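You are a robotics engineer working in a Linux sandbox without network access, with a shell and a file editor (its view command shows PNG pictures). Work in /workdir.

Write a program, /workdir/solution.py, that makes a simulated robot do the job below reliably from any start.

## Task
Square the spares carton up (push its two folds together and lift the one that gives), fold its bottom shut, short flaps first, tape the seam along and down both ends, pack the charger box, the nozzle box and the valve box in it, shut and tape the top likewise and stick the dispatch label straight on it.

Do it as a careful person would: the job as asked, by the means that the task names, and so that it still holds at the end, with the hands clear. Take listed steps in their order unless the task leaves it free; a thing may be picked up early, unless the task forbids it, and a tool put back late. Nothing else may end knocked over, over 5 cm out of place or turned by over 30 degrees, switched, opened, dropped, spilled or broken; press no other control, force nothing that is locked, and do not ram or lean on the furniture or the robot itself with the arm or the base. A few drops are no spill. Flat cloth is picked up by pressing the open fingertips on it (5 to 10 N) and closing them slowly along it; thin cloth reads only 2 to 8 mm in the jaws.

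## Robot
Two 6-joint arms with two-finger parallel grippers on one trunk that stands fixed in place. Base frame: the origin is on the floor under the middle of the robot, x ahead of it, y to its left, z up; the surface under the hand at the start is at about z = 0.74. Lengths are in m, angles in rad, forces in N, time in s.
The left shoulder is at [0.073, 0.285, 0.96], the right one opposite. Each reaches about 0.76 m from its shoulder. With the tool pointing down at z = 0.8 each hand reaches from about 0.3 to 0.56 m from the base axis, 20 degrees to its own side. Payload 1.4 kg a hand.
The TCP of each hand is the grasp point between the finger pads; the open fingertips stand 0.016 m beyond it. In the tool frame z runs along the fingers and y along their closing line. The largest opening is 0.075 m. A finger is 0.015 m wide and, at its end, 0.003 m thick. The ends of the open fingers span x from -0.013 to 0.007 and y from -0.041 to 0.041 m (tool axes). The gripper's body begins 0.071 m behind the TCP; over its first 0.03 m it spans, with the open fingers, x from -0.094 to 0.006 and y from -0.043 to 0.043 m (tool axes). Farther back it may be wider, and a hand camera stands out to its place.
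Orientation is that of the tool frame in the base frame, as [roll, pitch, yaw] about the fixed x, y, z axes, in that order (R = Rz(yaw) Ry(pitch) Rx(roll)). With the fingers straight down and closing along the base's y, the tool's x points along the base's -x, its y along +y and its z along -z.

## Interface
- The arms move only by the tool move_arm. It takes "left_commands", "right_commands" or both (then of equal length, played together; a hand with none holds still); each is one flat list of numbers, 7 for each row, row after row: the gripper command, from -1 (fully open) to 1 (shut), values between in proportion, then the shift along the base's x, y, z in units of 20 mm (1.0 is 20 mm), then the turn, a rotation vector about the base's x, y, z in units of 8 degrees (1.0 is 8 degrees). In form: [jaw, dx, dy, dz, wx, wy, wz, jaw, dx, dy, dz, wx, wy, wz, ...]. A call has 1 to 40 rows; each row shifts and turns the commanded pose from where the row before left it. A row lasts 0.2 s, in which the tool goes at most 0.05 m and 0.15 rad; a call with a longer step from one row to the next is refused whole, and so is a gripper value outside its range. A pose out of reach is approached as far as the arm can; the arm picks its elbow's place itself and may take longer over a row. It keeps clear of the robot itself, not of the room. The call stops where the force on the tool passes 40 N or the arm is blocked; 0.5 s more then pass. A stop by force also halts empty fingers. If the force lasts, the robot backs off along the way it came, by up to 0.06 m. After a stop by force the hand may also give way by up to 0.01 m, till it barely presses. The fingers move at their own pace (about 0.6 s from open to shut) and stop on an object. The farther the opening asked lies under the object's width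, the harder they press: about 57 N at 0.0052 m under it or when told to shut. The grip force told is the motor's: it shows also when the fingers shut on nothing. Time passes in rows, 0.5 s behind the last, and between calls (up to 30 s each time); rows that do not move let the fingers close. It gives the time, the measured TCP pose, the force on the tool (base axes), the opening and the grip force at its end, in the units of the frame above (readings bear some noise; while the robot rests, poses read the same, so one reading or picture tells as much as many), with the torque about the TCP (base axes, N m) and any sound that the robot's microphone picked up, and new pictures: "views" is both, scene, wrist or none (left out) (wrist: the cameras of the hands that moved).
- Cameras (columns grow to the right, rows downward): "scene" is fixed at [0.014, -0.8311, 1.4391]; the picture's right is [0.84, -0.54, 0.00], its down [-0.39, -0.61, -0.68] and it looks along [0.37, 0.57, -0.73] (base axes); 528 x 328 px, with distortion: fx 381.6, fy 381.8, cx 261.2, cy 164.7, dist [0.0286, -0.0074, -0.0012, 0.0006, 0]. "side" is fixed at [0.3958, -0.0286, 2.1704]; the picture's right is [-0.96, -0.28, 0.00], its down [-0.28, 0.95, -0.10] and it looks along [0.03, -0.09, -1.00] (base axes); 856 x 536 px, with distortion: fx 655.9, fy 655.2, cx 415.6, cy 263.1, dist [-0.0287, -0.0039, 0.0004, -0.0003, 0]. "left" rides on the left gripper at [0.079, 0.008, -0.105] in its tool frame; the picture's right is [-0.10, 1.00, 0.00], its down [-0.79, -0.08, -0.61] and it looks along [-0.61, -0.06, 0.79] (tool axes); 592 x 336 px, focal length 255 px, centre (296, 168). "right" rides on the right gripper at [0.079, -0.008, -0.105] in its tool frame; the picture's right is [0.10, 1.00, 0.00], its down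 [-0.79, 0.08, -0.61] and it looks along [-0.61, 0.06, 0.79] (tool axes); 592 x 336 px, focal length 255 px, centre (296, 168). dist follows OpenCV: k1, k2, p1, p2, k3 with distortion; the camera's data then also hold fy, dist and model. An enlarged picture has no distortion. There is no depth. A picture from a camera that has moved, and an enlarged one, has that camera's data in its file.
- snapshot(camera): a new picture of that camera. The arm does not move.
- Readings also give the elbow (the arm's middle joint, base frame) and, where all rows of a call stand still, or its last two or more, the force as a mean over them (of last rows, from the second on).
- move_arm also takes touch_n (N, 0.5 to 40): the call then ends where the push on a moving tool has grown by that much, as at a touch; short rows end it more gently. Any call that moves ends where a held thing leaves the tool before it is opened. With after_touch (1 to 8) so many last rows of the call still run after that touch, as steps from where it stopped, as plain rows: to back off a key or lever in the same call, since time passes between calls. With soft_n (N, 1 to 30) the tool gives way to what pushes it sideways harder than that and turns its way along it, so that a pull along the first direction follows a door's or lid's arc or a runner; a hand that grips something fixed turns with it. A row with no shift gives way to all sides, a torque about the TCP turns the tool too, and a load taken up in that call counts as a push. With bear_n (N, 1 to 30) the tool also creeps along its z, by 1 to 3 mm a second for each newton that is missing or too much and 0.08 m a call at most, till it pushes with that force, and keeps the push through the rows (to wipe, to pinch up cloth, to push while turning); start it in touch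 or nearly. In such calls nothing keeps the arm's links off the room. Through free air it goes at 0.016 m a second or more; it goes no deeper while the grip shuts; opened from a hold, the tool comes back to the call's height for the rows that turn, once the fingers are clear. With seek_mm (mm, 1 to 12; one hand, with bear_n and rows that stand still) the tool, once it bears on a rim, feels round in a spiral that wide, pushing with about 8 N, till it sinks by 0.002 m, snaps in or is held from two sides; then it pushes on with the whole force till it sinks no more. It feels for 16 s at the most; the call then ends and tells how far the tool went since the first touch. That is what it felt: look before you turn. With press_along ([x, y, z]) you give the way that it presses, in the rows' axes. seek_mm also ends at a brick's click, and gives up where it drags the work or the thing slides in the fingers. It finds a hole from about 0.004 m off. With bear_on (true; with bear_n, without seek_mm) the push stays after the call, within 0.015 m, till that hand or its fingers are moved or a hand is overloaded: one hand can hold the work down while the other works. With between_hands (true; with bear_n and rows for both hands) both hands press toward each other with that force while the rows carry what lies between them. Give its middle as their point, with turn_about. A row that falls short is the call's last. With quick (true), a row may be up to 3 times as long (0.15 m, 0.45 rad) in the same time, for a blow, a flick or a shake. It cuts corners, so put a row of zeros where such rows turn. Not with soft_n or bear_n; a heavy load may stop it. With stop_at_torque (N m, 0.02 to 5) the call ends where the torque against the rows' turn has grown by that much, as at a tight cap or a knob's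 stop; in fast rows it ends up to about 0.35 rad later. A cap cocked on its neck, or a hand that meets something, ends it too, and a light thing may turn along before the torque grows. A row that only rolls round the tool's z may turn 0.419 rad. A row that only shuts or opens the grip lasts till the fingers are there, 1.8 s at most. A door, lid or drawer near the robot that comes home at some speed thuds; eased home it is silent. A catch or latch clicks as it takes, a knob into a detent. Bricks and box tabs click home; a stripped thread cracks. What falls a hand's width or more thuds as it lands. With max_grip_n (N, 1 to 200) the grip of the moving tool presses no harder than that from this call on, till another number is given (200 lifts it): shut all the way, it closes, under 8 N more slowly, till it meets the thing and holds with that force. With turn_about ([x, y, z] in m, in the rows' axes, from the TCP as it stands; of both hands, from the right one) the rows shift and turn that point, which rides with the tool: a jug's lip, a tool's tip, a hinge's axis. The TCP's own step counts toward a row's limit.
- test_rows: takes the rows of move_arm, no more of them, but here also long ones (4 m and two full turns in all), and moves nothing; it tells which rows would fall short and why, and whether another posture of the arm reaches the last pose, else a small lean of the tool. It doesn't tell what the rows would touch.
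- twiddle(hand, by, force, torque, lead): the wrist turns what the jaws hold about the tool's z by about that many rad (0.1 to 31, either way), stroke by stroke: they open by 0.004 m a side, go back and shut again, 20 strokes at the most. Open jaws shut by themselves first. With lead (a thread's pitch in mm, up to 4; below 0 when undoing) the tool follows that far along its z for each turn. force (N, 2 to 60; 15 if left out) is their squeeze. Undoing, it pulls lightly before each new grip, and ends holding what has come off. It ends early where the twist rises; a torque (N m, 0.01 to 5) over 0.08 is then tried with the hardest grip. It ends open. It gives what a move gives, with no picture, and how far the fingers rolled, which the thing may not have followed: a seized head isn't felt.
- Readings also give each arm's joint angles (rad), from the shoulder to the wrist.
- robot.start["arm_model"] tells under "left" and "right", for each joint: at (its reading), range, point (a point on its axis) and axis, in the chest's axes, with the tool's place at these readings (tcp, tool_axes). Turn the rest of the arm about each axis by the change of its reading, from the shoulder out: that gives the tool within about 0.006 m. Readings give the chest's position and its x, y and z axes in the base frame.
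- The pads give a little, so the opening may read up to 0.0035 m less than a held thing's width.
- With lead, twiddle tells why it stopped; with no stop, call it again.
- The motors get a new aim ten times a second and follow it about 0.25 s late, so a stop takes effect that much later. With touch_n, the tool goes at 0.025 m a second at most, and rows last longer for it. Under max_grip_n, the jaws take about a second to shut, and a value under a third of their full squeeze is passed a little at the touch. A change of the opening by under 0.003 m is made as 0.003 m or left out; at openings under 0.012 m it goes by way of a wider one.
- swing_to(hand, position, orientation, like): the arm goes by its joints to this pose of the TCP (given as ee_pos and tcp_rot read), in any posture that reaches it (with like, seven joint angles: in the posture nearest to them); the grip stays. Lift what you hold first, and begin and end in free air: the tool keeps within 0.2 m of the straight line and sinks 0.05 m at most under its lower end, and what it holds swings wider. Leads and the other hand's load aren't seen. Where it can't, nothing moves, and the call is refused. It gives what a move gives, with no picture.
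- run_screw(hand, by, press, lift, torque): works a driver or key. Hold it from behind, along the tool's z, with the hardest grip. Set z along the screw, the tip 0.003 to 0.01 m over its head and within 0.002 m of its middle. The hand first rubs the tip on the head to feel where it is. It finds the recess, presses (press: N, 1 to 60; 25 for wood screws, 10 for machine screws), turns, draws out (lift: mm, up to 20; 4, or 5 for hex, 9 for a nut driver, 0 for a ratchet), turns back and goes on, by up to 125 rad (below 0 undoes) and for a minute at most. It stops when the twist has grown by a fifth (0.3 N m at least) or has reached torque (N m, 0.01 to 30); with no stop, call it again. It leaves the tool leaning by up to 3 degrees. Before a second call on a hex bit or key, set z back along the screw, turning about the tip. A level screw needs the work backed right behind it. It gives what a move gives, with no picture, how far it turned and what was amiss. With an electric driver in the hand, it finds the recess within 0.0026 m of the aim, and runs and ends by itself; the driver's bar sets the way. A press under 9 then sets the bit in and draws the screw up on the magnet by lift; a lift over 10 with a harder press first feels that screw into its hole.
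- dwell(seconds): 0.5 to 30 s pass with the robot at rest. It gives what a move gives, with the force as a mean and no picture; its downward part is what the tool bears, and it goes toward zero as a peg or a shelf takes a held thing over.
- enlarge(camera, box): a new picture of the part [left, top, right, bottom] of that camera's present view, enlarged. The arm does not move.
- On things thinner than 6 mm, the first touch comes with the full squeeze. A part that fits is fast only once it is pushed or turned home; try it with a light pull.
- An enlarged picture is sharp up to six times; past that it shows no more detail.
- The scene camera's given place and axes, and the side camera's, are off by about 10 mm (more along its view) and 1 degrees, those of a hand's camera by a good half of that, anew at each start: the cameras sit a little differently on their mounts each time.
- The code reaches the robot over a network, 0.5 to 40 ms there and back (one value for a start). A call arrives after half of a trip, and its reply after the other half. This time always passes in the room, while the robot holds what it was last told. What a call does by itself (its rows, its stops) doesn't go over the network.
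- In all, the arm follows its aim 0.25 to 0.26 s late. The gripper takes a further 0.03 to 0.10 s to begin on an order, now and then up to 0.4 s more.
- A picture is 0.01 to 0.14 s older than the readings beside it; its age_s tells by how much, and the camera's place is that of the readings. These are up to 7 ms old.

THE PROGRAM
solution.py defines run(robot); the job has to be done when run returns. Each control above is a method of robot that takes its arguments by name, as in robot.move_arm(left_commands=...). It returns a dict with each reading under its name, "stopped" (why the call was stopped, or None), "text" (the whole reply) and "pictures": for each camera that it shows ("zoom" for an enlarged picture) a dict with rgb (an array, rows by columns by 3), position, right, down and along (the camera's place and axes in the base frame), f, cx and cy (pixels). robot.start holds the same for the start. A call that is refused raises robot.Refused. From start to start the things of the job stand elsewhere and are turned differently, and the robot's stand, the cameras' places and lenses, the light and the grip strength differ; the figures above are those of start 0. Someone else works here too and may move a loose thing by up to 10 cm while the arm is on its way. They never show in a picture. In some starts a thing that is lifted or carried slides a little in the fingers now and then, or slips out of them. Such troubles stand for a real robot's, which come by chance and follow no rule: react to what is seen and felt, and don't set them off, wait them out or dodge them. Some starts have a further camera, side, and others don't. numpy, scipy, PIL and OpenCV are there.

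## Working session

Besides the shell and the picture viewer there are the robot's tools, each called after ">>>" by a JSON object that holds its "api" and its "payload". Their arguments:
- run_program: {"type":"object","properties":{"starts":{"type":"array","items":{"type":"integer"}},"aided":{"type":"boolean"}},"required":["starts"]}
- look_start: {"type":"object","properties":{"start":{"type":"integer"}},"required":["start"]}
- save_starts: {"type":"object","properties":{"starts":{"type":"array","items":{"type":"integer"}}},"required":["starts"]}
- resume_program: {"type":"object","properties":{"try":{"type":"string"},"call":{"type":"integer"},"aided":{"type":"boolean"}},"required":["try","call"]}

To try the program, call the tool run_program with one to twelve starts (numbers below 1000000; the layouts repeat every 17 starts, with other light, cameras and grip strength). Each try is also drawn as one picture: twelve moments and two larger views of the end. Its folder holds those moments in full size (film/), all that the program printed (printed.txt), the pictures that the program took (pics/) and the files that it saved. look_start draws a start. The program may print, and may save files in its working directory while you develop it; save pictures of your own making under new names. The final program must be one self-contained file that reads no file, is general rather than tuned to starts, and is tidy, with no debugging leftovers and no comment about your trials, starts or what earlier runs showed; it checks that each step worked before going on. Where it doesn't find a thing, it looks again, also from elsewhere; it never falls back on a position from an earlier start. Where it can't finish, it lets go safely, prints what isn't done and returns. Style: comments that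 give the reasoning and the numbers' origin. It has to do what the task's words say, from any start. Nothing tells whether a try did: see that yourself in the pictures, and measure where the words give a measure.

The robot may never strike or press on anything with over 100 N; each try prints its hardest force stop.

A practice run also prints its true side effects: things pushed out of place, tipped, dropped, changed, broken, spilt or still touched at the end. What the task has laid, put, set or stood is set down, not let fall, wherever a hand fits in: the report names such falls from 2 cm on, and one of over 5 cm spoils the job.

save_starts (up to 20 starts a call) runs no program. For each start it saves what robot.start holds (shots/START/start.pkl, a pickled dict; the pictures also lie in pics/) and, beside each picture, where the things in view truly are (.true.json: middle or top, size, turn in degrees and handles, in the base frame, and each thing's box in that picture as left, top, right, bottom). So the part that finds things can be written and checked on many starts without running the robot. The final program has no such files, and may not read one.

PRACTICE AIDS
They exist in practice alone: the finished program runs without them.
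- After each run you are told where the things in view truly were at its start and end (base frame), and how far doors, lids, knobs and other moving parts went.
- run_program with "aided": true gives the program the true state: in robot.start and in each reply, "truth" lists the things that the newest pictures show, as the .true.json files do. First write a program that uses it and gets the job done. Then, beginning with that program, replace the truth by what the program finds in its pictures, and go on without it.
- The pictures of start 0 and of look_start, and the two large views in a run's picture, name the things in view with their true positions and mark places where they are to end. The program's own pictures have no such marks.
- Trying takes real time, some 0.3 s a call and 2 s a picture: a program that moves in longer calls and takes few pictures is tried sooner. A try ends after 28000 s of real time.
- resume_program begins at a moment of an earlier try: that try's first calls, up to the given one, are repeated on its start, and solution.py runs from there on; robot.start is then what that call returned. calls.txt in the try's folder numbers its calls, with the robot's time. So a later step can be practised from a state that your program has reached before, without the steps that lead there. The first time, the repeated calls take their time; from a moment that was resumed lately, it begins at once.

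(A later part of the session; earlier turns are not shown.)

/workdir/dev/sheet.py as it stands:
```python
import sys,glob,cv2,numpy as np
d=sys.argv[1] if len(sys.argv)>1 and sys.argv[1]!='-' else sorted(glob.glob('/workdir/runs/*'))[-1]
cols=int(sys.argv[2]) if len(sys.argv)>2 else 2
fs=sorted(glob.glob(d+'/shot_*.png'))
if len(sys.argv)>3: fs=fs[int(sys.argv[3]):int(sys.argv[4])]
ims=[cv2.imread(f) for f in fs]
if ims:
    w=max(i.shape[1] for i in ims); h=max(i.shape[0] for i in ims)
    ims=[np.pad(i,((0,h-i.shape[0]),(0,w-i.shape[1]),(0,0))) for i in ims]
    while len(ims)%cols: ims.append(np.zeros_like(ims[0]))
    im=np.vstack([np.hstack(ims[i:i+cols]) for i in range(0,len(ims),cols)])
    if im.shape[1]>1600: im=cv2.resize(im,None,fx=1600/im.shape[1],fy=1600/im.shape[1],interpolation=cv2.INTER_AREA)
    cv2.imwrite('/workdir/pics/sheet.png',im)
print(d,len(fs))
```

```bash
cd /workdir; cat dev/base.py dev/kin.py dev/rig2.py
```

```text
import numpy as np, json, time, os, sys, pickle
import cv2
from scipy.spatial.transform import Rotation as Rot
np.set_printoptions(precision=3, suppress=True, linewidth=200)
TABLE=0.74
D=np.deg2rad
def A(*a): return np.array(a,float)
def unit(v): v=np.asarray(v,float); return v/np.linalg.norm(v)
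def rot(axis,ang): return Rot.from_rotvec(unit(axis)*ang).as_matrix()
def rv(R): return Rot.from_matrix(R).as_rotvec()
X,Y,Z=np.eye(3)
def frame(z,x=None,y=None):
    z=unit(z)
    if x is not None:
        x=unit(np.asarray(x,float)-z*np.dot(x,z)); y=np.cross(z,x)
    else:
        y=unit(np.asarray(y,float)-z*np.dot(y,z)); x=np.cross(y,z)
    return np.column_stack([x,y,z])
DOWN=frame(-Z,x=-X)
TIP=0.016
J=[0,1,3,4,5,6]
class Kin:
    def __init__(s,m,chest=(0,0,0.96)):
        c=np.array(chest)
        s.q0=np.array(m['at'])[J]; s.lim=np.array(m['range'])[J]
        s.pt=np.array(m['point'])[J]+c; s.ax=np.array([unit(a) for a in np.array(m['axis'])[J]])
        s.p0=np.array(m['tcp'])+c; s.R0=Rot.from_matrix(np.array(m['tool_axes']).T).as_matrix()
    def chain(s,q):
        R=np.eye(3); t=np.zeros(3); pts=[]; axs=[]
        Rs=Rot.from_rotvec(s.ax*(np.asarray(q)-s.q0)[:,None]).as_matrix()
        for i in range(6):
            pts.append(R@s.pt[i]+t); axs.append(R@s.ax[i])
            t=t+R@(s.pt[i]-Rs[i]@s.pt[i]); R=R@Rs[i]
        return R@s.p0+t, R@s.R0, np.array(pts), np.array(axs)
    def fk(s,q): return s.chain(q)[:2]
    def ik(s,p,R,q,it=60):
        q=np.array(q,float)
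        for _ in range(it):
            pp,RR,pts,axs=s.chain(q)
            e=np.r_[p-pp,0.2*rv(R@RR.T)]
            if np.linalg.norm(e)<1e-4: break
            Jm=np.vstack([np.cross(axs,pp-pts).T,0.2*axs.T])
            dq=Jm.T@np.linalg.solve(Jm@Jm.T+1e-4*np.eye(6),e)
            dq*=min(1,0.4/np.abs(dq).max())
            q=np.clip(q+dq,s.lim[:,0],s.lim[:,1])
        return q,np.linalg.norm(e)
    def margin(s,q): return np.minimum(q-s.lim[:,0],s.lim[:,1]-q)
def project(pic,P):
    P=np.atleast_2d(P)-np.array(pic['position'])
    z=P@np.array(pic['along']); x=P@np.array(pic['right'])/z; y=P@np.array(pic['down'])/z
    if 'dist' in pic:
        k1,k2,p1,p2,k3=pic['dist']; r=x*x+y*y; f=1+k1*r+k2*r*r+k3*r**3
        x,y=x*f+2*p1*x*y+p2*(r+2*x*x),y*f+p1*(r+2*y*y)+2*p2*x*y
    return np.c_[pic['f']*x+pic['cx'],pic.get('fy',pic['f'])*y+pic['cy']]
def onplane(pic,uv,z):
    uv=np.atleast_2d(uv).astype(float)
    d=np.outer((uv[:,0]-pic['cx'])/pic['f'],pic['right'])+np.outer((uv[:,1]-pic['cy'])/pic.get('fy',pic['f']),pic['down'])+np.array(pic['along'])
    o=np.array(pic['position']); return o+d*((z-o[2])/d[:,2])[:,None]
class Rig:
    def __init__(s,robot,state=None):
        s.robot=robot; s.r=robot.start; s.n=0; s.logf=open('log.txt','w'); s.t0=time.time()
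        s.cmd={h:s.pose(h) for h in ('left','right')}
        s.jaw={h:-1.0 for h in s.cmd}; s.mem={}
        s.cams={k:{a:b for a,b in v.items() if a!='rgb'} for k,v in robot.start['pictures'].items()}
        s.model=robot.start.get('arm_model')
        if state:
            st=pickle.load(open(state,'rb')); s.__dict__.update(st)
        s.kin={h:Kin(s.model[h]) for h in s.cmd}
    def save(s):
        pickle.dump({k:getattr(s,k) for k in('cmd','jaw','mem','cams','model','n')},open(f'state_{s.n}.pkl','wb'))
    def log(s,*a):
        print(f'[{s.n} {s.r["time_s"]:.0f}s]',*a,file=s.logf); s.logf.flush()
    def call(s,name,**kw):
        r=getattr(s.robot,name)(**kw); s.n+=1
        if 'left_ee_pos' in r: s.r=r
        s.last=r
        if name in("snapshot","dwell") and hasattr(s,"des"): s.save()
        return r
    def pose(s,h): return np.array(s.r[h+'_ee_pos']),Rot.from_euler('xyz',s.r[h+'_tcp_rot']).as_matrix()
    def q(s,h): return np.array(s.r[h+'_joint angles'])[J]
    def show(s,h,tag=''):
        p,R=s.pose(h); c,C=s.cmd[h]
        s.log(tag,h[0],'p',p,'err mm',np.round((p-c)*1e3,1),'deg',np.round(np.degrees(rv(R@C.T)),1),'F',np.array(s.r[h+'_ft_force']),'w',s.r[h+'_gripper_width'],'q',np.round(s.q(h),2))
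    def move(s,left=None,right=None,v=0.15,w=0.6,hold=0,tag='',**kw):
        """each of left/right: a waypoint (p,R[,jaw]) or a list of them; None entries keep the value"""
        way={h:(x if isinstance(x,list) else [x]) for h,x in(('left',left),('right',right)) if x is not None}
        n=max(len(x) for x in way.values()); rows={h:[] for h in way}; path={h:[] for h in way}
        cur={h:s.cmd[h] for h in way}; jaw=dict(s.jaw)
        for i in range(n):
            seg={}; k=1
            for h,x in way.items():
                t=x[min(i,len(x)-1)]
                p=cur[h][0] if t[0] is None else np.array(t[0],float); R=cur[h][1] if t[1] is None else t[1]
                if len(t)>2 and t[2] is not None: jaw[h]=t[2]
                seg[h]=(p-cur[h][0],rv(R@cur[h][1].T))
                k=max(k,int(np.ceil(max(np.linalg.norm(seg[h][0])/min(v*.2,.049),np.linalg.norm(seg[h][1])/min(w*.2,.148))-1e-6)))
            for h in way:
                for j in range(k):
                    rows[h].append([jaw[h],*(seg[h][0]/k/0.02),*(seg[h][1]/k/D(8))])
                    cur[h]=(cur[h][0]+seg[h][0]/k,Rot.from_rotvec(seg[h][1]/k).as_matrix()@cur[h][1]); path[h].append(cur[h])
        for h in way:
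            for j in range(hold): rows[h].append([jaw[h]]+[0]*6); path[h].append(cur[h])
        m=len(next(iter(rows.values())))
        for a in range(0,m,40):
            r=s.call('move_arm',**{h+'_commands':[float(x) for row in rows[h][a:a+40] for x in row] for h in way},**kw)
            for h in way:
                s.cmd[h]=path[h][min(a+40,m)-1]; s.jaw[h]=rows[h][min(a+40,m)-1][0]
            extra=[l for l in r['text'].split('\n') if not l.startswith(('left_','right_','time_s','chest','left joints','right joints'))]
            if extra: s.log('TEXT',extra)
            if r['stopped']:
                s.log('STOP',r['stopped'])
                for h in way: s.cmd[h]=s.pose(h)
                break
        for h in way: s.show(h,tag)
        s.save()
        return r
    def swing(s,h,p,R,like=None):
        kw={} if like is None else dict(like=[float(x) for x in np.insert(like,2,0)])
        r=s.call('swing_to',hand=h,position=[float(x) for x in p],orientation=[float(x) for x in Rot.from_matrix(R).as_euler('xyz')],**kw)
        s.cmd[h]=(np.array(p,float),R); s.show(h,'swing'); s.save(); return r
    def zoom(s,cam,c,rad):
        pic=s.cams[cam]; uv=project(pic,c)[0]; d=np.dot(np.array(c)-pic['position'],pic['along']); hh=pic['f']*rad/d; ww=hh*1.6
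        W,H={'scene':(528,328),'side':(856,536)}[cam]
        ww=min(ww,W/2); hh=min(hh,H/2)
        u=np.clip(uv[0],ww,W-ww); v=np.clip(uv[1],hh,H-hh)
        r=s.call('enlarge',camera=cam,box=[int(u-ww),int(v-hh),int(u+ww),int(v+hh)]); s.save()
        return r['pictures']['zoom']
    def shot(s,name,c,rad=0.22,cams=('scene','side')):
        ims=[]
        for cam in cams:
            if cam in('left','right'): im=s.call('snapshot',camera=cam)['pictures'][cam]['rgb']; s.save()
            else: im=s.zoom(cam,c,rad)['rgb']
            ims.append(cv2.resize(np.asarray(im),(400,248),interpolation=cv2.INTER_AREA))
        im=np.hstack(ims)[:,:,::-1].copy(); cv2.putText(im,f'{s.n} {name}',(4,14),0,0.5,(0,255,255),1)
        cv2.imwrite(f'shot_{s.n:03d}.png',im)
        s.truth(name)
    def things(s):
        return {t['name'].replace('spares carton','c'):t for t in (s.last if hasattr(s,'last') else s.robot.start).get('truth') or []}
    def truth(s,tag=''):
        T=s.things()
        if not T: return
        o=[]
        for n,t in T.items():
            if n in('c','red tape gun'): o.append(f"{n}:{t['centre']} y{t['yaw']:.0f} t{t['tilt']}")
            elif 'now' in t: o.append(''.join(w[0] for w in n.split()[1:])+f":{t['now']:.1f}")
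        s.log('T',tag,' '.join(o))
        json.dump(T,open(f'truth_{s.n}.json','w'))
def tipose(tip,R): return (np.asarray(tip,float)-R[:,2]*TIP,R)
import numpy as np
from scipy.spatial.transform import Rotation as Rot
X,Y,Z=np.eye(3)
def Ry(a): c,s=np.cos(a),np.sin(a); return np.array([[c,0,s],[0,1,0],[-s,0,c]])
def Rz(a): c,s=np.cos(a),np.sin(a); return np.array([[c,-s,0],[s,c,0],[0,0,1]])
def Rx(a): c,s=np.cos(a),np.sin(a); return np.array([[1,0,0],[0,c,-s],[0,s,c]])
LIM=np.array([[-2.58309, 3.01942], [-1.53589, 2.05949], [0.03491, 3.05433], [-1.53589, 1.53589], [0.03491, 3.10669], [-2.05949, 2.05949]])
UP,FORE,BEND,L3,L4,OFF=0.264,np.hypot(.245,.06),np.arctan2(.06,.245),0.074,0.1663,0.044
TOOL=np.column_stack([-Z,Y,X])
def chain(h,q):
    sg=1 if h=='right' else -1
    b=np.array([.06,-sg*.3,.96]); R1=Rz(sg*q[0]); sh=b+R1[:,0]*.02
    R2=R1@Ry(q[1]); el=sh+R2[:,2]*UP
    R3=R2@Ry(q[2]-np.pi/2); wr=el+R3@np.array([.245,0,.06])
    R4=R3@Ry(q[3]); w5=wr+R4[:,0]*L3
    R5=R4@Rz(-sg*(q[4]-np.pi/2)); R6=R5@Rx(sg*q[5])
    p=w5+R6@np.array([L4,0,-OFF])
    return p,R6@TOOL,np.array([b,sh,el,wr,w5,w5]),np.array([sg*Z,R1[:,1],R1[:,1],R1[:,1],-sg*R4[:,2],sg*R5[:,0]])
def fk(h,q): return chain(h,q)[:2]
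def jac(h,q):
    p,R,pts,ax=chain(h,q); return np.vstack([np.cross(ax,p-pts).T,ax.T])
def ik(h,p,R):
    """returns q, and reach slack (m; negative: out of reach)"""
    sg=1 if h=='right' else -1
    w5=p-R[:,2]*L4-R[:,0]*OFF-np.array([.06,-sg*.3,.96])
    a=np.arctan2(w5[1],w5[0]); R6=Rz(-a)@R@TOOL.T
    z=R6[:,0]; pitch=np.arctan2(-z[2],z[0])
    if pitch<-2: pitch+=2*np.pi
    yaw=np.arcsin(np.clip(z[1],-1,1))
    M=Rz(-yaw)@Ry(-pitch)@R6; roll=np.arctan2(M[2,1],M[1,1])
    r=np.hypot(w5[0],w5[1])-.02-L3*np.cos(pitch); hgt=w5[2]+L3*np.sin(pitch)
    d=np.hypot(r,hgt); slack=UP+FORE-d
    c=np.clip((d*d-UP**2-FORE**2)/(2*UP*FORE),-1,1); e=np.arccos(c)
    q2=np.arctan2(r,hgt)-np.arctan2(FORE*np.sin(e),UP+FORE*c)
    q3=e+BEND
    q4=pitch-(q2+q3-np.pi/2)
    return np.array([sg*a,q2,q3,q4,np.pi/2-sg*yaw,sg*roll]),slack
def margin(q): return np.minimum(q-LIM[:,0],LIM[:,1]-q)
from base import *
import kin
def fkx(h,q,x):
    sg=1 if h=='right' else -1
    q=q+x['off']; dp=x['dp'].reshape(6,3)
    if 'E' not in x: x['E']=Rot.from_rotvec(x['dr'].reshape(6,3)).as_matrix()
    E=x['E']
    p=A(.06,-sg*.3,.96)+dp[0]; R=E[0]@kin.Rz(sg*q[0])
    p=p+R@(A(.02,0,0)+dp[1]); R=R@E[1]@kin.Ry(q[1])
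    p=p+R@(A(0,0,.264)+dp[2]); R=R@E[2]@kin.Ry(q[2]-np.pi/2)
    p=p+R@(A(.245,0,.06)+dp[3]); R=R@E[3]@kin.Ry(q[3])
    p=p+R@(A(.074,0,0)+dp[4]); R=R@E[4]@kin.Rz(-sg*(q[4]-np.pi/2))
    p=p+R@dp[5]; R=R@E[5]@kin.Rx(sg*q[5])
    return p+R@A(.1663,0,-.044),R@kin.TOOL
LAG=A(.006,.013,.013,.017,.017,.016)
KP=A(80,80,80,10,10,10)
class Rig2(Rig):
    def __init__(s,robot,layout,state=None):
        s.des=None; s.F={h:np.zeros(3) for h in('left','right')}; s.fpt={h:A(0,0,TIP) for h in s.F}
        Rig.__init__(s,robot,state)
        cal=pickle.load(open('/workdir/dev/cal.pkl','rb')); s.cal={h:cal[(layout,h)] for h in s.cmd}
        if s.des is None:
            s.des={h:s.true(h) for h in s.cmd}; s.dir={h:np.zeros(6) for h in s.cmd}; s.bias={h:np.zeros(6) for h in s.cmd}
            s.qd={h:s.qm(h) for h in s.cmd}; s.load={h:None for h in s.cmd}
    def save(s):
        pickle.dump({k:getattr(s,k) for k in('cmd','jaw','mem','cams','model','n','des','dir','bias','qd','load','F','fpt')},open(f'state_{s.n}.pkl','wb'))
    def qm(s,h): return kin.ik(h,*s.pose(h))[0]
    def true(s,h): return fkx(h,s.qm(h),s.cal[h])
    def toq(s,h,p,R):
        pr,Rr=p,R
        for _ in range(3):
            q,sl=kin.ik(h,pr,Rr); pt,Rt=fkx(h,q,s.cal[h]); pn,Rn=kin.fk(h,q); pr=p+pn-pt; Rr=R@Rt.T@Rn
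        return kin.ik(h,pr,Rr)
    def show(s,h,tag=''):
        p,R=s.true(h); c,C=s.des[h]
        s.log(tag,h[0],p,'err',np.round((p-c)*1e3).astype(int),'deg',np.round(np.degrees(rv(R@C.T)),1),'F',np.round(s.r[h+'_ft_force']).astype(int),'w%.1f'%(s.r[h+'_gripper_width']*1e3),'q',np.round(s.q(h),2))
    def qcmd(s,h,q,F=None):
        q2=q+LAG*s.dir[h]+s.bias[h]
        if s.load[h] is not None:
            m,c=s.load[h]; p,R,pts,ax=kin.chain(h,q)
            q2=q2+np.einsum('ij,ij->i',ax,np.cross(p+R@c-pts,Z*9.8*m))/KP
        if F is not None and F.any():
            p,R,pts,ax=kin.chain(h,q); q2=q2+np.einsum('ij,ij->i',ax,np.cross(p+R@s.fpt[h]-pts,F))/KP
        return np.clip(q2,kin.LIM[:,0]+.005,kin.LIM[:,1]-.005)
    def move(s,left=None,right=None,v=0.15,w=0.6,hold=0,tag='',joint=False,quiet=False,**kw):
        way={h:(x if isinstance(x,list) else [x]) for h,x in(('left',left),('right',right)) if x is not None}
        n=max(len(x) for x in way.values()); path={h:[] for h in way}
        cur={h:s.des[h] for h in way}; jaw=dict(s.jaw); warn=set(); F0=dict(s.F); F1=dict(s.F)
        for i in range(n):
            seg={}; k=1
            for h,x in way.items():
                t=x[min(i,len(x)-1)]
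                p=cur[h][0] if t[0] is None else np.array(t[0],float); R=cur[h][1] if t[1] is None else t[1]
                if len(t)>2 and t[2] is not None: jaw[h]=t[2]
                F0[h]=F1[h]
                if len(t)>3 and t[3] is not None: F1[h]=np.array(t[3],float); k=max(k,int(np.linalg.norm(F1[h]-F0[h])/4))
                seg[h]=(cur[h],(p,R),p-cur[h][0],rv(R@cur[h][1].T)); cur[h]=(p,R)
                k=max(k,int(np.ceil(max(np.linalg.norm(seg[h][2])/(v*.2),np.linalg.norm(seg[h][3])/(w*.2))-1e-6)))
            for h in way:
                a,b,dp,dr=seg[h]
                if joint: qa,qb=s.toq(h,*a)[0],s.toq(h,*b)[0]
                for j in range(1,k+1):
                    if joint: q=qa+(qb-qa)*j/k; pose=fkx(h,q,s.cal[h])
                    else:
                        pose=(a[0]+dp*j/k,Rot.from_rotvec(dr*j/k).as_matrix()@a[1]); q,sl=s.toq(h,*pose)
                        if sl<0: warn.add(h+' reach')
                    for jj in np.where(kin.margin(q)<0)[0]: warn.add(f'{h} J{jj+1}')
                    path[h].append((q,pose,jaw[h],F0[h]+(F1[h]-F0[h])*j/k))
        if warn: s.log('WARN',warn)
        for h in way: path[h]+=[path[h][-1]]*hold
        rows={h:[] for h in way}; st=[]; cmd=dict(s.cmd)
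        for i in range(len(next(iter(path.values())))):
            d={}
            for h in way:
                q,pose,jw,s.F[h]=path[h][i]
                s.dir[h]=np.clip(s.dir[h]+(q-s.qd[h])/0.003,-1,1); s.qd[h]=q
                p,R=kin.fk(h,s.qcmd(h,q,s.F[h])); d[h]=(p-cmd[h][0],rv(R@cmd[h][1].T))
            k=int(np.ceil(max(1,*[max(np.linalg.norm(a)/.049,np.linalg.norm(b)/.148) for a,b in d.values()])))
            for j in range(k):
                for h in way:
                    rows[h].append([path[h][i][2],*(d[h][0]/k/.02),*(d[h][1]/k/D(8))])
                    cmd[h]=(cmd[h][0]+d[h][0]/k,Rot.from_rotvec(d[h][1]/k).as_matrix()@cmd[h][1])
                st.append(dict(cmd))
        m=len(st)
        for a in range(0,m,40):
            r=s.call('move_arm',**{h+'_commands':[float(x) for row in rows[h][a:a+40] for x in row] for h in way},**kw)
            for h in way: s.cmd[h]=st[min(a+40,m)-1][h]; s.jaw[h]=rows[h][min(a+40,m)-1][0]; s.des[h]=cur[h]
            extra=[l for l in r['text'].split('\n') if not l.startswith(('left_','right_','time_s','chest','left joints','right joints','stops so far','stopped in'))]
            if extra: s.log('TEXT',extra)
            if r['stopped']:
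                s.log('STOP',r['stopped'][:70])
                for h in s.cmd: s.cmd[h]=s.pose(h); s.des[h]=s.true(h); s.qd[h]=s.qm(h); s.dir[h]*=0; s.F[h]=np.zeros(3)
                break
        if not quiet:
            for h in way: s.show(h,tag)
        s.save()
        return r
    def trim(s,*hs):
        for h in hs: s.bias[h]=s.bias[h]-(s.qm(h)-s.qd[h])
        for h in hs:
            e=s.qd[h]-s.qm(h); flip=(np.abs(e)>0.004)&(e*s.dir[h]<0)
            s.dir[h][flip]=np.sign(e[flip]); s.bias[h][flip]-=e[flip]*0.5
        return s.move(**{h:(None,None) for h in hs},tag='trim')
    def resync(s,h):
        p,R=s.pose(h); s.swing(h,p+Z*0.01,R); s.qd[h]=kin.ik(h,*s.cmd[h])[0]; s.des[h]=fkx(h,s.qd[h],s.cal[h]); s.bias[h]=np.zeros(6); s.dir[h]=np.zeros(6)
    def park(s,h,q=(-.7,-.3,2.0,1.2,1.57,0)): s.move(**{h:fkx(h,np.array(q),s.cal[h])},joint=True,v=0.2,w=0.7,quiet=True)
ROLLER=A(0.136,0.053,0)
def gunR(lead,lean):
    """gun axes (f,l,axis) for travel direction lead (horizontal); lean 0: points down, 90: points against the travel"""
    lead=unit(lead); f=-Z*np.cos(D(lean))-lead*np.sin(D(lean)); l=lead*np.cos(D(lean))-Z*np.sin(D(lean))
    return np.column_stack([f,l,np.cross(f,l)])
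def guntool(g,roller,G):
    gp,T=g.mem['grip']; return (np.asarray(roller)+G@(gp-ROLLER),G@T)
def gunnow(g):
    gp,T=g.mem['grip']; p,R=g.true('right'); G=R@T.T; return p+G@(ROLLER-gp),G
def pickgun(g,beta=25,f0=-0.058):
    h='right'
    t=g.things()['red tape gun']; a=D(t['yaw']); f=A(np.cos(a),np.sin(a),0); l=np.cross(-Z,f); c=np.array(t['centre'])
    G=np.column_stack([f,l,-Z]); gp=A(f0,0.0175,0.004); b=D(beta); T=frame(A(np.sin(b),0,np.cos(b)),x=-X)
    g.mem['grip']=(gp,T); p=c+G@gp; R=G@T; g.mem['gunhome']=(p,R)
    g.move(right=(p-R[:,2]*0.1,R,-0.5),joint=True,v=0.2)
    g.move(right=(p-R[:,2]*0.03,R)); g.move(right=(p,R),v=0.05)
    g.move(right=(p,R,1),hold=5)
    g.load[h]=(0.55,T.T@(A(0.015,0,0)-gp))
    g.move(right=(p+Z*0.12,R),v=0.08)
def pickrev(g,c,yaw,beta=15,f0=-0.048,turn=15):
    h='right'
    def GG(a): f=A(np.cos(D(a)),np.sin(D(a)),0); return np.column_stack([f,np.cross(-Z,f),-Z])
    gp=A(f0,0.0175,0.002); b=D(beta); T=frame(A(np.sin(b),0,np.cos(b)),x=X)
    g.mem['grip']=(gp,T); p=np.array(c)+GG(yaw)@gp; R=GG(yaw+turn)@T; g.mem['gunhome']=(p,R)
    g.move(right=(p-R[:,2]*0.1,R,-0.7,np.zeros(3)),joint=True,v=0.2,quiet=True)
    g.move(right=(p-R[:,2]*0.03,R),quiet=True); g.move(right=(p,R),v=0.05)
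    g.move(right=(p,R,1),hold=5)
    g.load[h]=(0.55,T.T@(A(0.015,0,0)-gp)); g.fpt[h]=T.T@(ROLLER-gp)
    g.move(right=(p+Z*0.12,R),v=0.08)
def gshow(g,tag=''):
    r,G=gunnow(g); t=g.things().get('red tape gun')
    g.log(tag,'roller',r,'axis',G[:,2],'lean %.0f'%np.degrees(np.arctan2(-G[2,1],-G[2,0])),'F',np.round(g.r['right_ft_force']).astype(int),'w%.1f'%(g.r['right_gripper_width']*1e3),'' if t is None else ('dtruth',np.round((np.array(t['centre'])-(r-G@ROLLER))*1e3)))
def lead_of(gam): return A(np.cos(D(gam)),np.sin(D(gam)),0)
PALM={'left':(60,-1,20),'right':(45,1,12)}
def palm(h,C,gam,t,half=0.1235,F=0,jaw=-1):
    inw,side,n0=PALM[h]; lead=lead_of(gam); w=np.cross(lead,Z); i=lead if h=='right' else -lead
    n=D(n0+t); z=i*np.sin(D(inw))+(w*np.cos(n)-Z*np.sin(n))*np.cos(D(inw)); R=frame(z,x=i*side)
    edge=(0.007 if side>0 else -0.013)
    return (*tipose(C-i*half-R[:,0]*edge,R),jaw,i*F)
def cstate(g,tag=''):
    g.call('snapshot',camera='side'); g.truth(tag)
def body(yaw,t):
    u=A(np.cos(D(yaw)),np.sin(D(yaw)),0); w=np.cross(Z,u)
    return rot(-u,D(t))@np.column_stack([u,w,Z])
def flapgrip(s,al,side=-1,depth=0.019,half=0.1375):
    z=A(np.sin(D(al)),np.cos(D(al)),0); x=side*A(np.cos(D(al)),-np.sin(D(al)),0)
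    return A(s,-half+depth,0.087),frame(z,x=x)
def standup(g,c0,y0,c1,y1,s=-0.04,al=58,t0=12,shots=False,up=0.1375,dn=0.1375):
    gp,T=flapgrip(s,al,half=up)
    def pose(t,lift=0.0):
        f=t/90; B=body(y0+(y1-y0)*f,t); hh=0.74+dn*np.sin(D(t))+0.0885*np.cos(D(t))+lift
        c=np.r_[np.array(c0[:2])*(1-f)+np.array(c1[:2])*f,hh]
        return c+B@gp,body(y0+(y1-y0)*f,t0+t*(90-t0)/90)@T
    p,R=pose(0); w=body(y0,0)[:,1]
    g.move(left=(p-w*0.06+Z*0.06,R,-1),joint=True,v=0.2,quiet=True)
    g.move(left=(p-w*0.06,R),quiet=True); g.move(left=(p,R),v=0.06)
    if shots: g.shot('pre',p)
    g.move(left=(p,R,1),hold=4)
    g.move(left=[pose(t,0.015) for t in range(5,46,10)],v=0.08,w=0.4)
    if shots: g.shot('45',p)
    g.move(left=[pose(t,0.015) for t in range(50,91,10)],v=0.08,w=0.4)
    if shots: g.shot('90',p)
    p,R=pose(90); g.move(left=(p,R),v=0.04)
    g.move(left=(p,R,-0.2),hold=3); g.move(left=(p+Z*0.02-R[:,2]*0.06,R),v=0.08)
def axes(yaw):
    u=A(np.cos(D(yaw)),np.sin(D(yaw)),0); return u,np.cross(Z,u)
def foldR(h,yaw,lean=30,fwd=10):
    u,w=axes(yaw); i=u if h=='left' else -u
    return frame(-Z+i*np.tan(D(lean))+w*np.tan(D(fwd)),x=-i)
def shortpt(h,c,yaw,hz,phi,r,dw=0,off=0.008):
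    u,w=axes(yaw); i=u if h=='left' else -u; a=D(phi)
    return A(c[0],c[1],hz)-i*0.1218+w*dw+r*(Z*np.cos(a)+i*np.sin(a))+off*(Z*np.sin(a)-i*np.cos(a))
def fR(h,yaw,lean,fwd,psi):
    u,w=axes(yaw); i=u if h=='left' else -u
    return frame(-Z+i*np.tan(D(lean))+w*np.tan(D(fwd)),x=-i*np.cos(D(psi))-w*np.sin(D(psi)))
def longpt(sg,c,yaw,hz,psi,r,du=0,off=0.008):
    """sg=-1 near flap, +1 far flap"""
    u,w=axes(yaw); i=-sg*w; a=D(psi)
    return A(c[0],c[1],hz)-i*0.0868+u*du+r*(Z*np.cos(a)+i*np.sin(a))+off*(Z*np.sin(a)-i*np.cos(a))
def cpose(g):
    g.call('snapshot',camera='side'); g.truth(); t=g.things().get('c inside')
    if t is None: return g.mem['cp']
    g.mem['cp']=(A(*t['top'][:2]),t['yaw']); return g.mem['cp']
def lR(yaw,az,tilt,psi=0):
    u,w=axes(yaw); d=u*np.cos(D(az))+w*np.sin(D(az)); z=d*np.sin(D(tilt))-Z*np.cos(D(tilt))
    return frame(z,x=-d)@rot(Z,D(psi))
def jawfor(o): return 1-2*o/0.075
def foldlong(g,c,yaw,hz,shots=False,tilt=58,az=10,uhold=-0.06,Fh=16):
    u,w=axes(yaw); RL=lR(yaw,az,tilt); RR=lR(yaw,125,42); n=RL[:,1]*np.sign(RL[:,1]@w)
    def nrm(sg,psi): return -sg*w*np.cos(D(psi))-Z*np.sin(D(psi))
    def L(psi,o=0.035,du=-0.01,r=0.07,F=0,up=0):
        return (*tipose(longpt(1,c,yaw,hz,psi,r,du,0.004)-n*o/2+Z*up,RL),jawfor(o),F*nrm(1,psi))
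    def Rr(psi,du=-0.01,r=0.07,F=0,up=0): return (*tipose(longpt(-1,c,yaw,hz,psi,r,du)+Z*up,RR),1,F*nrm(-1,psi))
    g.move(left=L(-12,0.05,up=0.05),right=Rr(-30,up=0.02),joint=True,quiet=True)
    g.move(left=L(-12,0.05),right=Rr(-15),v=0.08)
    if shots: g.shot('pre',A(*c,.95))
    g.move(left=[L(p,F=f) for p,f in((0,0),(15,1.5),(30,3),(40,4))],right=[Rr(p,F=f) for p,f in((0,0),(15,1.5),(30,3),(40,4))],v=0.05)
    if shots: g.shot('40',A(*c,.95))
    g.move(left=[L(p,du=d,F=5) for p,d in((42,-.015),(45,-.025),(50,-.04))],right=[Rr(p,du=d,F=f,r=r) for p,d,f,r in((55,0,5,.07),(72,.02,6,.065),(90,.04,9,.06))],v=0.05)
    if shots: g.shot('near',A(*c,.95))
    hold=(*tipose(A(*c,hz+0.008)+u*uhold,RL),-1,-Z*Fh)
    g.move(left=[L(62,du=uhold,F=6),L(72,0.075,du=uhold,F=7,r=.06),hold],v=0.05)
    if shots: g.shot('both',A(*c,.95))
    g.move(right=[Rr(90,.04,.06),Rr(90,.06,.03,up=0.08)])
def foldlong(g,c,yaw,hz,shots=False,tilt=58,az=8,uhold=-0.05,Fh=13):
    u,w=axes(yaw); RL=lR(yaw,az,tilt); RR=lR(yaw,125,42)
    def nrm(sg,psi): return -sg*w*np.cos(D(psi))-Z*np.sin(D(psi))
    def L(psi,du=0,r=0.072,F=0,up=0,o=0): return (*tipose(longpt(1,c,yaw,hz,psi,r,du,0.007)+Z*up,RL),jawfor(o),F*nrm(1,psi))
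    def Rr(psi,du=0,r=0.072,F=0,up=0): return (*tipose(longpt(-1,c,yaw,hz,psi,r,du,0.009)+Z*up,RR),1,F*nrm(-1,psi))
    g.move(left=L(-20,up=0.05),right=Rr(-30,up=0.02),joint=True,quiet=True)
    g.move(left=L(-20),right=Rr(-20),v=0.08); g.trim('left','right')
    if shots: g.shot('pre',A(*c,.95))
    seq=((0,0,0),(10,4,0),(20,6,0),(35,6,0),(50,6,0))
    g.move(left=[L(p,F=f) for p,f,d in seq],right=[Rr(p,F=f) for p,f,d in seq],v=0.05)
    if shots: g.shot('50',A(*c,.95))
    seq=((62,6,.015),(76,7,.03),(90,8,.04))
    g.move(left=[L(p,-d,F=f,r=.067) for p,f,d in seq],right=[Rr(p,d,F=f,r=.067) for p,f,d in seq],v=0.05)
    if shots: g.shot('90',A(*c,.95))
    def hold(F,up=0): return (*tipose(A(*c,hz+0.008+up)+u*uhold,RL),jawfor(0.04),-Z*F)
    g.move(left=[L(84,-.04,F=5,r=.067),hold(5,0.006),hold(Fh)],v=0.03)
    if shots: g.shot('both',A(*c,.95))
    g.move(right=[Rr(90,.04,.06),Rr(90,.06,.03,up=0.08)])
def fest(g,h):
    """force on the tool point from the joints' lag behind the command (friction of known direction removed)"""
    qc=kin.ik(h,*g.cmd[h])[0]; q=g.qm(h); p,R,pts,ax=kin.chain(h,q)
    tau=(qc-q-LAG*g.dir[h]-g.bias[h])*KP
    if g.load[h] is not None:
        m,c=g.load[h]; tau=tau-np.einsum('ij,ij->i',ax,np.cross(p+R@c-pts,Z*9.8*m))
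    Jm=np.cross(ax,p+R@g.fpt[h]-pts); W=1/(LAG*KP)
    return np.linalg.lstsq(Jm*W[:,None],tau*W,rcond=None)[0]
def tshow(g,c,yaw,tag=''):
    u,w=axes(yaw); r,G=gunnow(g); d=r-A(*c,.93); F=fest(g,'right'); FL=fest(g,'left')
    g.log(tag,'roller s %.0f w %.0f z %.0f'%(-d@u*1e3,d@w*1e3,d[2]*1e3),'lean %.0f'%np.degrees(np.arctan2(G[:,0]@u,-G[2,0])),'push lead %.1f w %.1f z %.1f'%(-F@u,F@w,F[2]),'left z %.1f'%FL[2])
```

```bash
cd /workdir; cat dev/l; cat dev/dry.py; ls runs; ls runs/031_start10 runs/031_start10/pics | head -80; cat runs/031_start10/log.txt | cut -c1-260 | tail -40
```

```text
#!/bin/bash
d=$(ls -d /workdir/runs/* | tail -1); python3 /workdir/dev/sheet.py $d ${1:-2}; cut -c1-${2:-260} $d/log.txt
"""dry run of solution.py: no robot, only the planner's warnings"""
import sys,os; sys.path.insert(0,'/workdir/dev'); sys.path.insert(0,'/workdir')
import rig2,base
from rig2 import *
os.makedirs('/tmp/dry',exist_ok=True); os.chdir('/tmp/dry')
st=pickle.load(open('/workdir/shots/10/start.pkl','rb'))
class Fake:
    start=st
def call(s,name,**kw):
    s.n+=1; r=dict(s.r); r['text']=''; r['stopped']=None; s.r=s.last=r; return r
base.Rig.call=call; base.Rig.save=rig2.Rig2.save=lambda s:None
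base.Rig.shot=lambda *a,**k:None; base.Rig.truth=lambda *a,**k:None
base.Rig.log=lambda s,*a: print(s.n,*a) if a[0] in('WARN','DRY') else None
rig2.Rig2.show=lambda s,h,tag='': print(s.n,tag,h[0],s.des[h][0],np.round(s.qd[h],2)) if len(sys.argv)>1 else None
rig2.Rig2.true=lambda s,h: s.des[h] if s.des else fkx(h,s.qm(h),s.cal[h])
rig2.Rig2.trim=lambda *a:None
import solution; solution.run(Fake()); print('dry ok')
002_start16
004_start10
005_start10
006_start15
006_start4
007_start10
007_start27
007_start9
008_start10
009_start10
010_start10
011_start10
012_start10
013_start10
014_start10
015_start10
016_start10
017_start10
018_start10
019_start10
020_start10
021_start10
022_start10
023_start10
024_start10
025_start10
026_start10
027_start10
028_start10
029_start10
030_start10
031_start10
032_start10
runs/031_start10:
calls.txt
film
film.png
log.txt
pics
printed.txt
shot_175.png
shot_178.png
shot_181.png
shot_184.png
shot_187.png
solution.py
state_161.pkl
state_162.pkl
state_163.pkl
state_164.pkl
state_165.pkl
state_166.pkl
state_167.pkl
state_168.pkl
state_169.pkl
state_170.pkl
state_171.pkl
state_172.pkl
state_173.pkl
state_174.pkl
state_175.pkl
state_176.pkl
state_177.pkl
state_178.pkl
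state_179.pkl
state_180.pkl
state_181.pkl
state_182.pkl
state_183.pkl
state_184.pkl
state_185.pkl
state_186.pkl
state_187.pkl
truth_162.json
truth_175.json
truth_178.json
truth_181.json
truth_184.json
truth_187.json

runs/031_start10/pics:
198_zoom.json
198_zoom.png
200_side.json
200_side.png
214_zoom.json
214_zoom.png
215_zoom.json
215_zoom.png
217_zoom.json
217_zoom.png
218_zoom.json
218_zoom.png
220_zoom.json
220_zoom.png
221_zoom.json
221_zoom.png
224_zoom.json
224_zoom.png
225_zoom.json
225_zoom.png
227_zoom.json
227_zoom.png
228_zoom.json
228_zoom.png
[161 201s]  l [ 0.402 -0.143  0.941] err [ 1 -1  5] deg [-1.1 -0.7 -0.1] F [1 0 8] w40.3 q [ 0.91  0.44  1.73 -0.12  1.51 -0.06]
[162 201s] T  c:[0.352, -0.237, 0.876] y-63 t90 lbf:89.5 bbf:85.3 fbf:85.8 lw:89.3 bw:90.7 rbf:89.5 ltf:1.2 btf:2.7 ftf:0.0 rw:89.3
[164 204s] swing r [ 0.425 -0.428  1.032] err [ 5 22 32] deg [ 1.7 -7.4  2.4] F [-2  0 -2] w0.0 q [-0.43  0.05  1.65  0.82  1.28 -0.36]
[167 212s]  r [ 0.434 -0.605  0.77 ] err [-1 -3  3] deg [-0.3  0.3 -0.3] F [-1  0  1] w63.8 q [-0.87  0.89  1.49  0.66  1.35  1.87]
[168 214s]  r [ 0.434 -0.609  0.769] err [ 0 -8  2] deg [-1.2 -0.1 -1.3] F [ 0 -3  4] w21.7 q [-0.87  0.89  1.49  0.64  1.35  1.88]
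[169 216s]  r [ 0.434 -0.605  0.883] err [ 0 -4 -4] deg [-0.3  0.4 -1.2] F [ 0  0 -8] w21.7 q [-0.86  0.71  1.32  1.    1.35  1.88]
[171 224s]  r [ 0.588 -0.505  1.061] err [-2  1 13] deg [-0.4 -0.7 -0.3] F [-6  6 -5] w21.7 q [-0.66  0.81  0.91  0.45  0.35  0.11]
[172 225s]  r [ 0.571 -0.47   0.993] err [ 0  0 -5] deg [1.1 0.8 0.5] F [ 4 -6 -4] w21.7 q [-0.62  0.69  1.38  0.09  0.36  0.16]
[173 226s] trim r [ 0.573 -0.472  1.001] err [ 2 -2  3] deg [-0.4 -0.9 -0.1] F [ 5 -6 -4] w21.7 q [-0.62  0.67  1.39  0.05  0.37  0.17]
[175 226s] T pre c:[0.352, -0.237, 0.876] y-63 t90 lbf:89.6 red tape gun:[0.567, -0.454, 0.942] y105 t96 bbf:86.0 fbf:86.5 lw:89.3 bw:90.7 rbf:89.5 ltf:1.2 btf:2.6 rw:89.3
[175 226s]  roller [ 0.507 -0.344  0.881] axis [0.892 0.453 0.01 ] lean -39 F [ 5 -6 -4] w21.7 ('dtruth', array([  3.,   3., -11.]))
[176 228s]  r [ 0.561 -0.449  1.   ] err [ 0 -1  2] deg [-0.4 -0.9  0. ] F [ 6 -8 -5] w21.7 q [-0.6   0.58  1.55 -0.04  0.39  0.2 ]
[178 228s] T press c:[0.353, -0.237, 0.876] y-63 t90 lbf:89.6 bbf:86.1 red tape gun:[0.555, -0.433, 0.943] y105 t96 fbf:86.5 lw:89.3 bw:90.7 rbf:89.6 ltf:1.2 btf:2.6 rw:89.3
[178 228s]  roller [ 0.495 -0.321  0.88 ] axis [0.891 0.454 0.01 ] lean -39 F [ 6 -8 -5] w21.7 ('dtruth', array([ 3.,  2., -9.]))
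[179 231s]  r [ 0.552 -0.433  1.048] err [-3  5  3] deg [ 0.7 -0.7  1. ] F [ 3 -4 -6] w21.7 q [-0.58  0.47  1.52  0.09  0.41  0.15]
[181 231s] T up c:[0.349, -0.23, 0.882] y-63 t90 lbf:89.7 bbf:88.7 fbf:89.2 red tape gun:[0.549, -0.421, 0.988] y104 t97 lw:89.2 bw:90.8 rbf:89.7 ltf:1.2 rw:89.2 btf:2.5
[181 231s]  roller [ 0.489 -0.314  0.918] axis [0.883 0.469 0.017] lean -35 F [ 3 -4 -6] w21.7 ('dtruth', array([  4.,   1., -11.]))
[182 238s]  r [ 0.471 -0.293  1.103] err [ -5 -10 -25] deg [-1.2  4.  -2.4] F [ 4 -2 -1] w21.7 q [-0.1  -0.28  2.06  0.11  1.16 -0.48]
[184 238s] T corner c:[0.353, -0.236, 0.876] y-63 t90 lbf:89.7 red tape gun:[0.487, -0.327, 1.053] y-58 t92 fbf:89.0 bbf:88.9 lw:88.8 bw:91.2 rbf:89.7 ltf:1.2 btf:2.4 rw:88.8
[184 238s]  roller [ 0.468 -0.323  0.918] axis [ 0.907  0.415 -0.072] lean 19 F [ 4 -2 -1] w21.7 ('dtruth', array([  7.,  -3., -10.]))
[185 242s] TEXT ['heard: rip']
[185 242s]  r [ 0.439 -0.238  1.109] err [  4 -36 -15] deg [-6.5  0.6 -7.6] F [ 6 -6  0] w21.7 q [ 0.24 -0.44  2.19  0.06  1.62 -0.52]
[187 242s] T top c:[0.345, -0.222, 0.888] y-63 t90 lbf:90.0 bbf:89.7 fbf:90.3 red tape gun:[0.456, -0.283, 1.07] y-64 t92 lw:88.6 bw:91.4 rbf:90.0 rw:88.6 ltf:1.2 btf:2.2
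[187 242s]  roller [ 0.449 -0.302  0.933] axis [ 0.943  0.329 -0.054] lean 31 F [ 6 -6  0] w21.7 ('dtruth', array([ 8., -6., -7.]))
```

View /workdir/start0/pics/000_side.png

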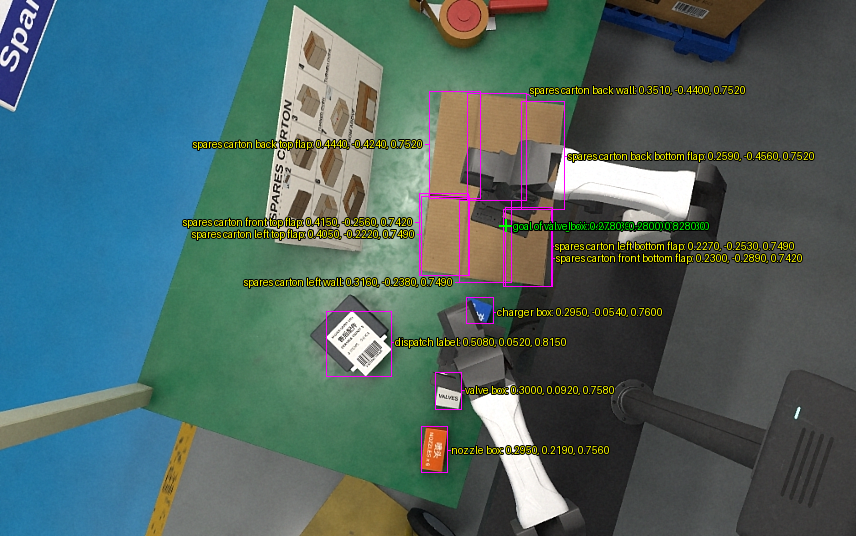

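```bash
cd /workdir; python3 dev/sheet.py runs/031_start10 2; cp pics/sheet.png pics/s31.png; python3 dev/sheet.py runs/032_start10 2; cp pics/sheet.png pics/s32.png; ls pics | head -50; cat runs/032_start10/log.txt | cut -c1-220; cat runs/031_start10/solution.py
```

```text
runs/031_start10 5
runs/032_start10 5
a.png
gun.png
layouts.png
s31.png
s32.png
scene_a.png
sheet.png
side_a.png
side_b.png
[175 226s] start roller s -162 w 27 z -50 lean -39 push lead 0.6 w -0.9 z -0.9 left z -6.6
[176 230s]  l [ 0.436 -0.216  0.938] err [-6  8 -8] deg [2. 2. 1.] F [-2  3  8] w39.9 q [ 0.94  0.96  0.73  0.58  1.55 -0.03]
[178 232s] trim r [ 0.559 -0.451  1.031] err [-3  1  1] deg [-0.8  0.3  0.1] F [-4  2 -6] w21.7 q [-0.57  0.61  1.19  0.61  0.48 -0.25]
[180 232s] T pre c:[0.353, -0.237, 0.876] y-64 t90 bbf:88.8 fbf:88.4 rbf:89.7 red tape gun:[0.544, -0.447, 0.971] y129 t84 lbf:89.7 bw:90.4 rw:89.6 lw:89.6 btf:2.4 ftf:0.2
[180 232s] pre roller s -159 w -4 z -45 lean -29 push lead -0.3 w 1.2 z 0.9 left z -10.4
[181 234s] press roller s -134 w -4 z -47 lean -30 push lead 2.9 w 0.9 z 0.6 left z -10.4
[182 236s] up roller s -135 w -4 z -22 lean -30 push lead 1.9 w 0.8 z 0.8 left z -10.4
[183 236s] T  c:[0.353, -0.237, 0.876] y-64 t90 bbf:89.4 fbf:89.0 rbf:89.7 red tape gun:[0.535, -0.428, 0.993] y129 t84 lbf:89.7 bw:90.4 rw:89.6 lw:89.6 btf:2.4 rtf:-0.1
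[184 237s] up roller s -134 w -4 z -0 lean -30 push lead 1.9 w 0.7 z 0.7 left z -10.4
[185 237s] T  c:[0.353, -0.237, 0.876] y-64 t90 bbf:89.6 fbf:89.2 rbf:89.7 red tape gun:[0.534, -0.428, 1.015] y129 t84 lbf:89.7 bw:90.4 rw:89.6 lw:89.6 btf:2.4 rtf:-0.1
[186 238s] up roller s -113 w -9 z 30 lean -33 push lead -0.0 w 1.2 z 1.4 left z -10.3
[187 238s] T  c:[0.352, -0.237, 0.876] y-64 t90 bbf:90.1 fbf:89.7 rbf:89.9 red tape gun:[0.524, -0.413, 1.039] y130 t83 lbf:89.9 bw:90.6 rw:89.4 lw:89.4 btf:2.2 rtf:-0.1
[188 240s] up roller s -111 w -9 z 51 lean -33 push lead -0.0 w 0.7 z 1.3 left z -10.3
[189 240s] T  c:[0.352, -0.237, 0.876] y-64 t90 bbf:90.1 fbf:89.7 rbf:89.9 red tape gun:[0.523, -0.413, 1.06] y130 t83 lbf:89.9 bw:90.6 rw:89.4 lw:89.4 btf:2.2 rtf:-0.1
[191 240s] T above c:[0.352, -0.237, 0.876] y-64 t90 bbf:90.1 fbf:89.7 rbf:89.9 red tape gun:[0.523, -0.412, 1.06] y130 t83 lbf:89.9 bw:90.6 rw:89.4 lw:89.4 btf:2.2 rtf:-0.1
[191 240s] above roller s -111 w -9 z 51 lean -33 push lead -0.0 w 0.7 z 1.3 left z -10.3
[194 244s] T over c:[0.352, -0.237, 0.876] y-64 t90 bbf:90.1 fbf:89.7 rbf:89.9 red tape gun:[0.504, -0.365, 1.091] y151 t83 lbf:89.9 bw:90.6 rw:89.4 lw:89.4 btf:2.2 rtf:-0.1
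[194 244s] over roller s -105 w -4 z 41 lean -9 push lead 0.4 w 1.1 z 0.2 left z -10.2
[197 247s] T over2 c:[0.352, -0.237, 0.876] y-64 t90 bbf:90.1 fbf:89.7 rbf:89.9 red tape gun:[0.474, -0.308, 1.099] y-112 t83 lbf:89.9 bw:90.6 rw:89.4 lw:89.4 btf:2.2 rtf:-0.1
[197 247s] over2 roller s -78 w -4 z 33 lean 7 push lead 0.6 w 1.5 z -1.0 left z -10.2
[200 248s] T down c:[0.352, -0.237, 0.876] y-64 t90 bbf:90.3 fbf:90.3 rbf:90.0 red tape gun:[0.462, -0.285, 1.084] y-136 t84 lbf:90.0 bw:90.6 rw:89.4 lw:89.4 btf:2.2 rtf:-0.1
[200 248s] down roller s -41 w -6 z 18 lean 3 push lead 1.8 w 2.5 z -7.9 left z -10.2
import sys; sys.path.insert(0,'/workdir/dev')
from rig2 import *
def run(robot):
    g=Rig2(robot,10,'/workdir/runs/029_start10/state_160.pkl')
    c=A(.431,-.199); yaw=-63; hz=.928; u,w=axes(yaw)
    g.move(left=(g.des['left'][0]-Z*0.005,None,None,-Z*6),v=0.03); cstate(g)
    g.move(right=(A(.42,-.45,1.0),lR(-90,90,30)),joint=True,quiet=True)
    g.resync('right'); pickrev(g,(0.479,-0.576,0.769),10)
    lead=-u; top=A(*c,.93)
    def P(s,dz,lam,F=None): return (*guntool(g,top+lead*s+Z*dz,gunR(lead,lam)),1,np.zeros(3) if F is None else F)
    g.move(right=(g.des['right'][0]+Z*0.08,None),quiet=True)
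    g.move(right=P(-.2,0.0,-40),joint=True,v=0.12,w=0.5)
    g.move(right=P(-.16,-0.05,-40),v=0.08); g.trim('right')
    g.shot('pre',top-lead*.12,.16); gshow(g)
    g.move(right=[P(-.138,-.05,-40),P(-.1355,-.05,-40,lead*5)],v=0.03,hold=3); g.shot('press',top-lead*.12,.12); gshow(g)
    g.move(right=P(-.1355,-.015,-35,lead*5),v=0.03); g.shot('up',top-lead*.12,.12); gshow(g)
    g.move(right=[P(-.1235-.012*np.cos(a),.012*np.sin(a),-30+np.degrees(a)*.55,5*(lead*np.cos(a)-Z*np.sin(a))) for a in np.linspace(0,np.pi/2,4)],v=0.03,w=0.3); g.shot('corner',top-lead*.12,.12); gshow(g)
    g.move(right=P(-.05,.012,25,-Z*7),v=0.03); g.shot('top',top-lead*.12,.12); gshow(g)
```

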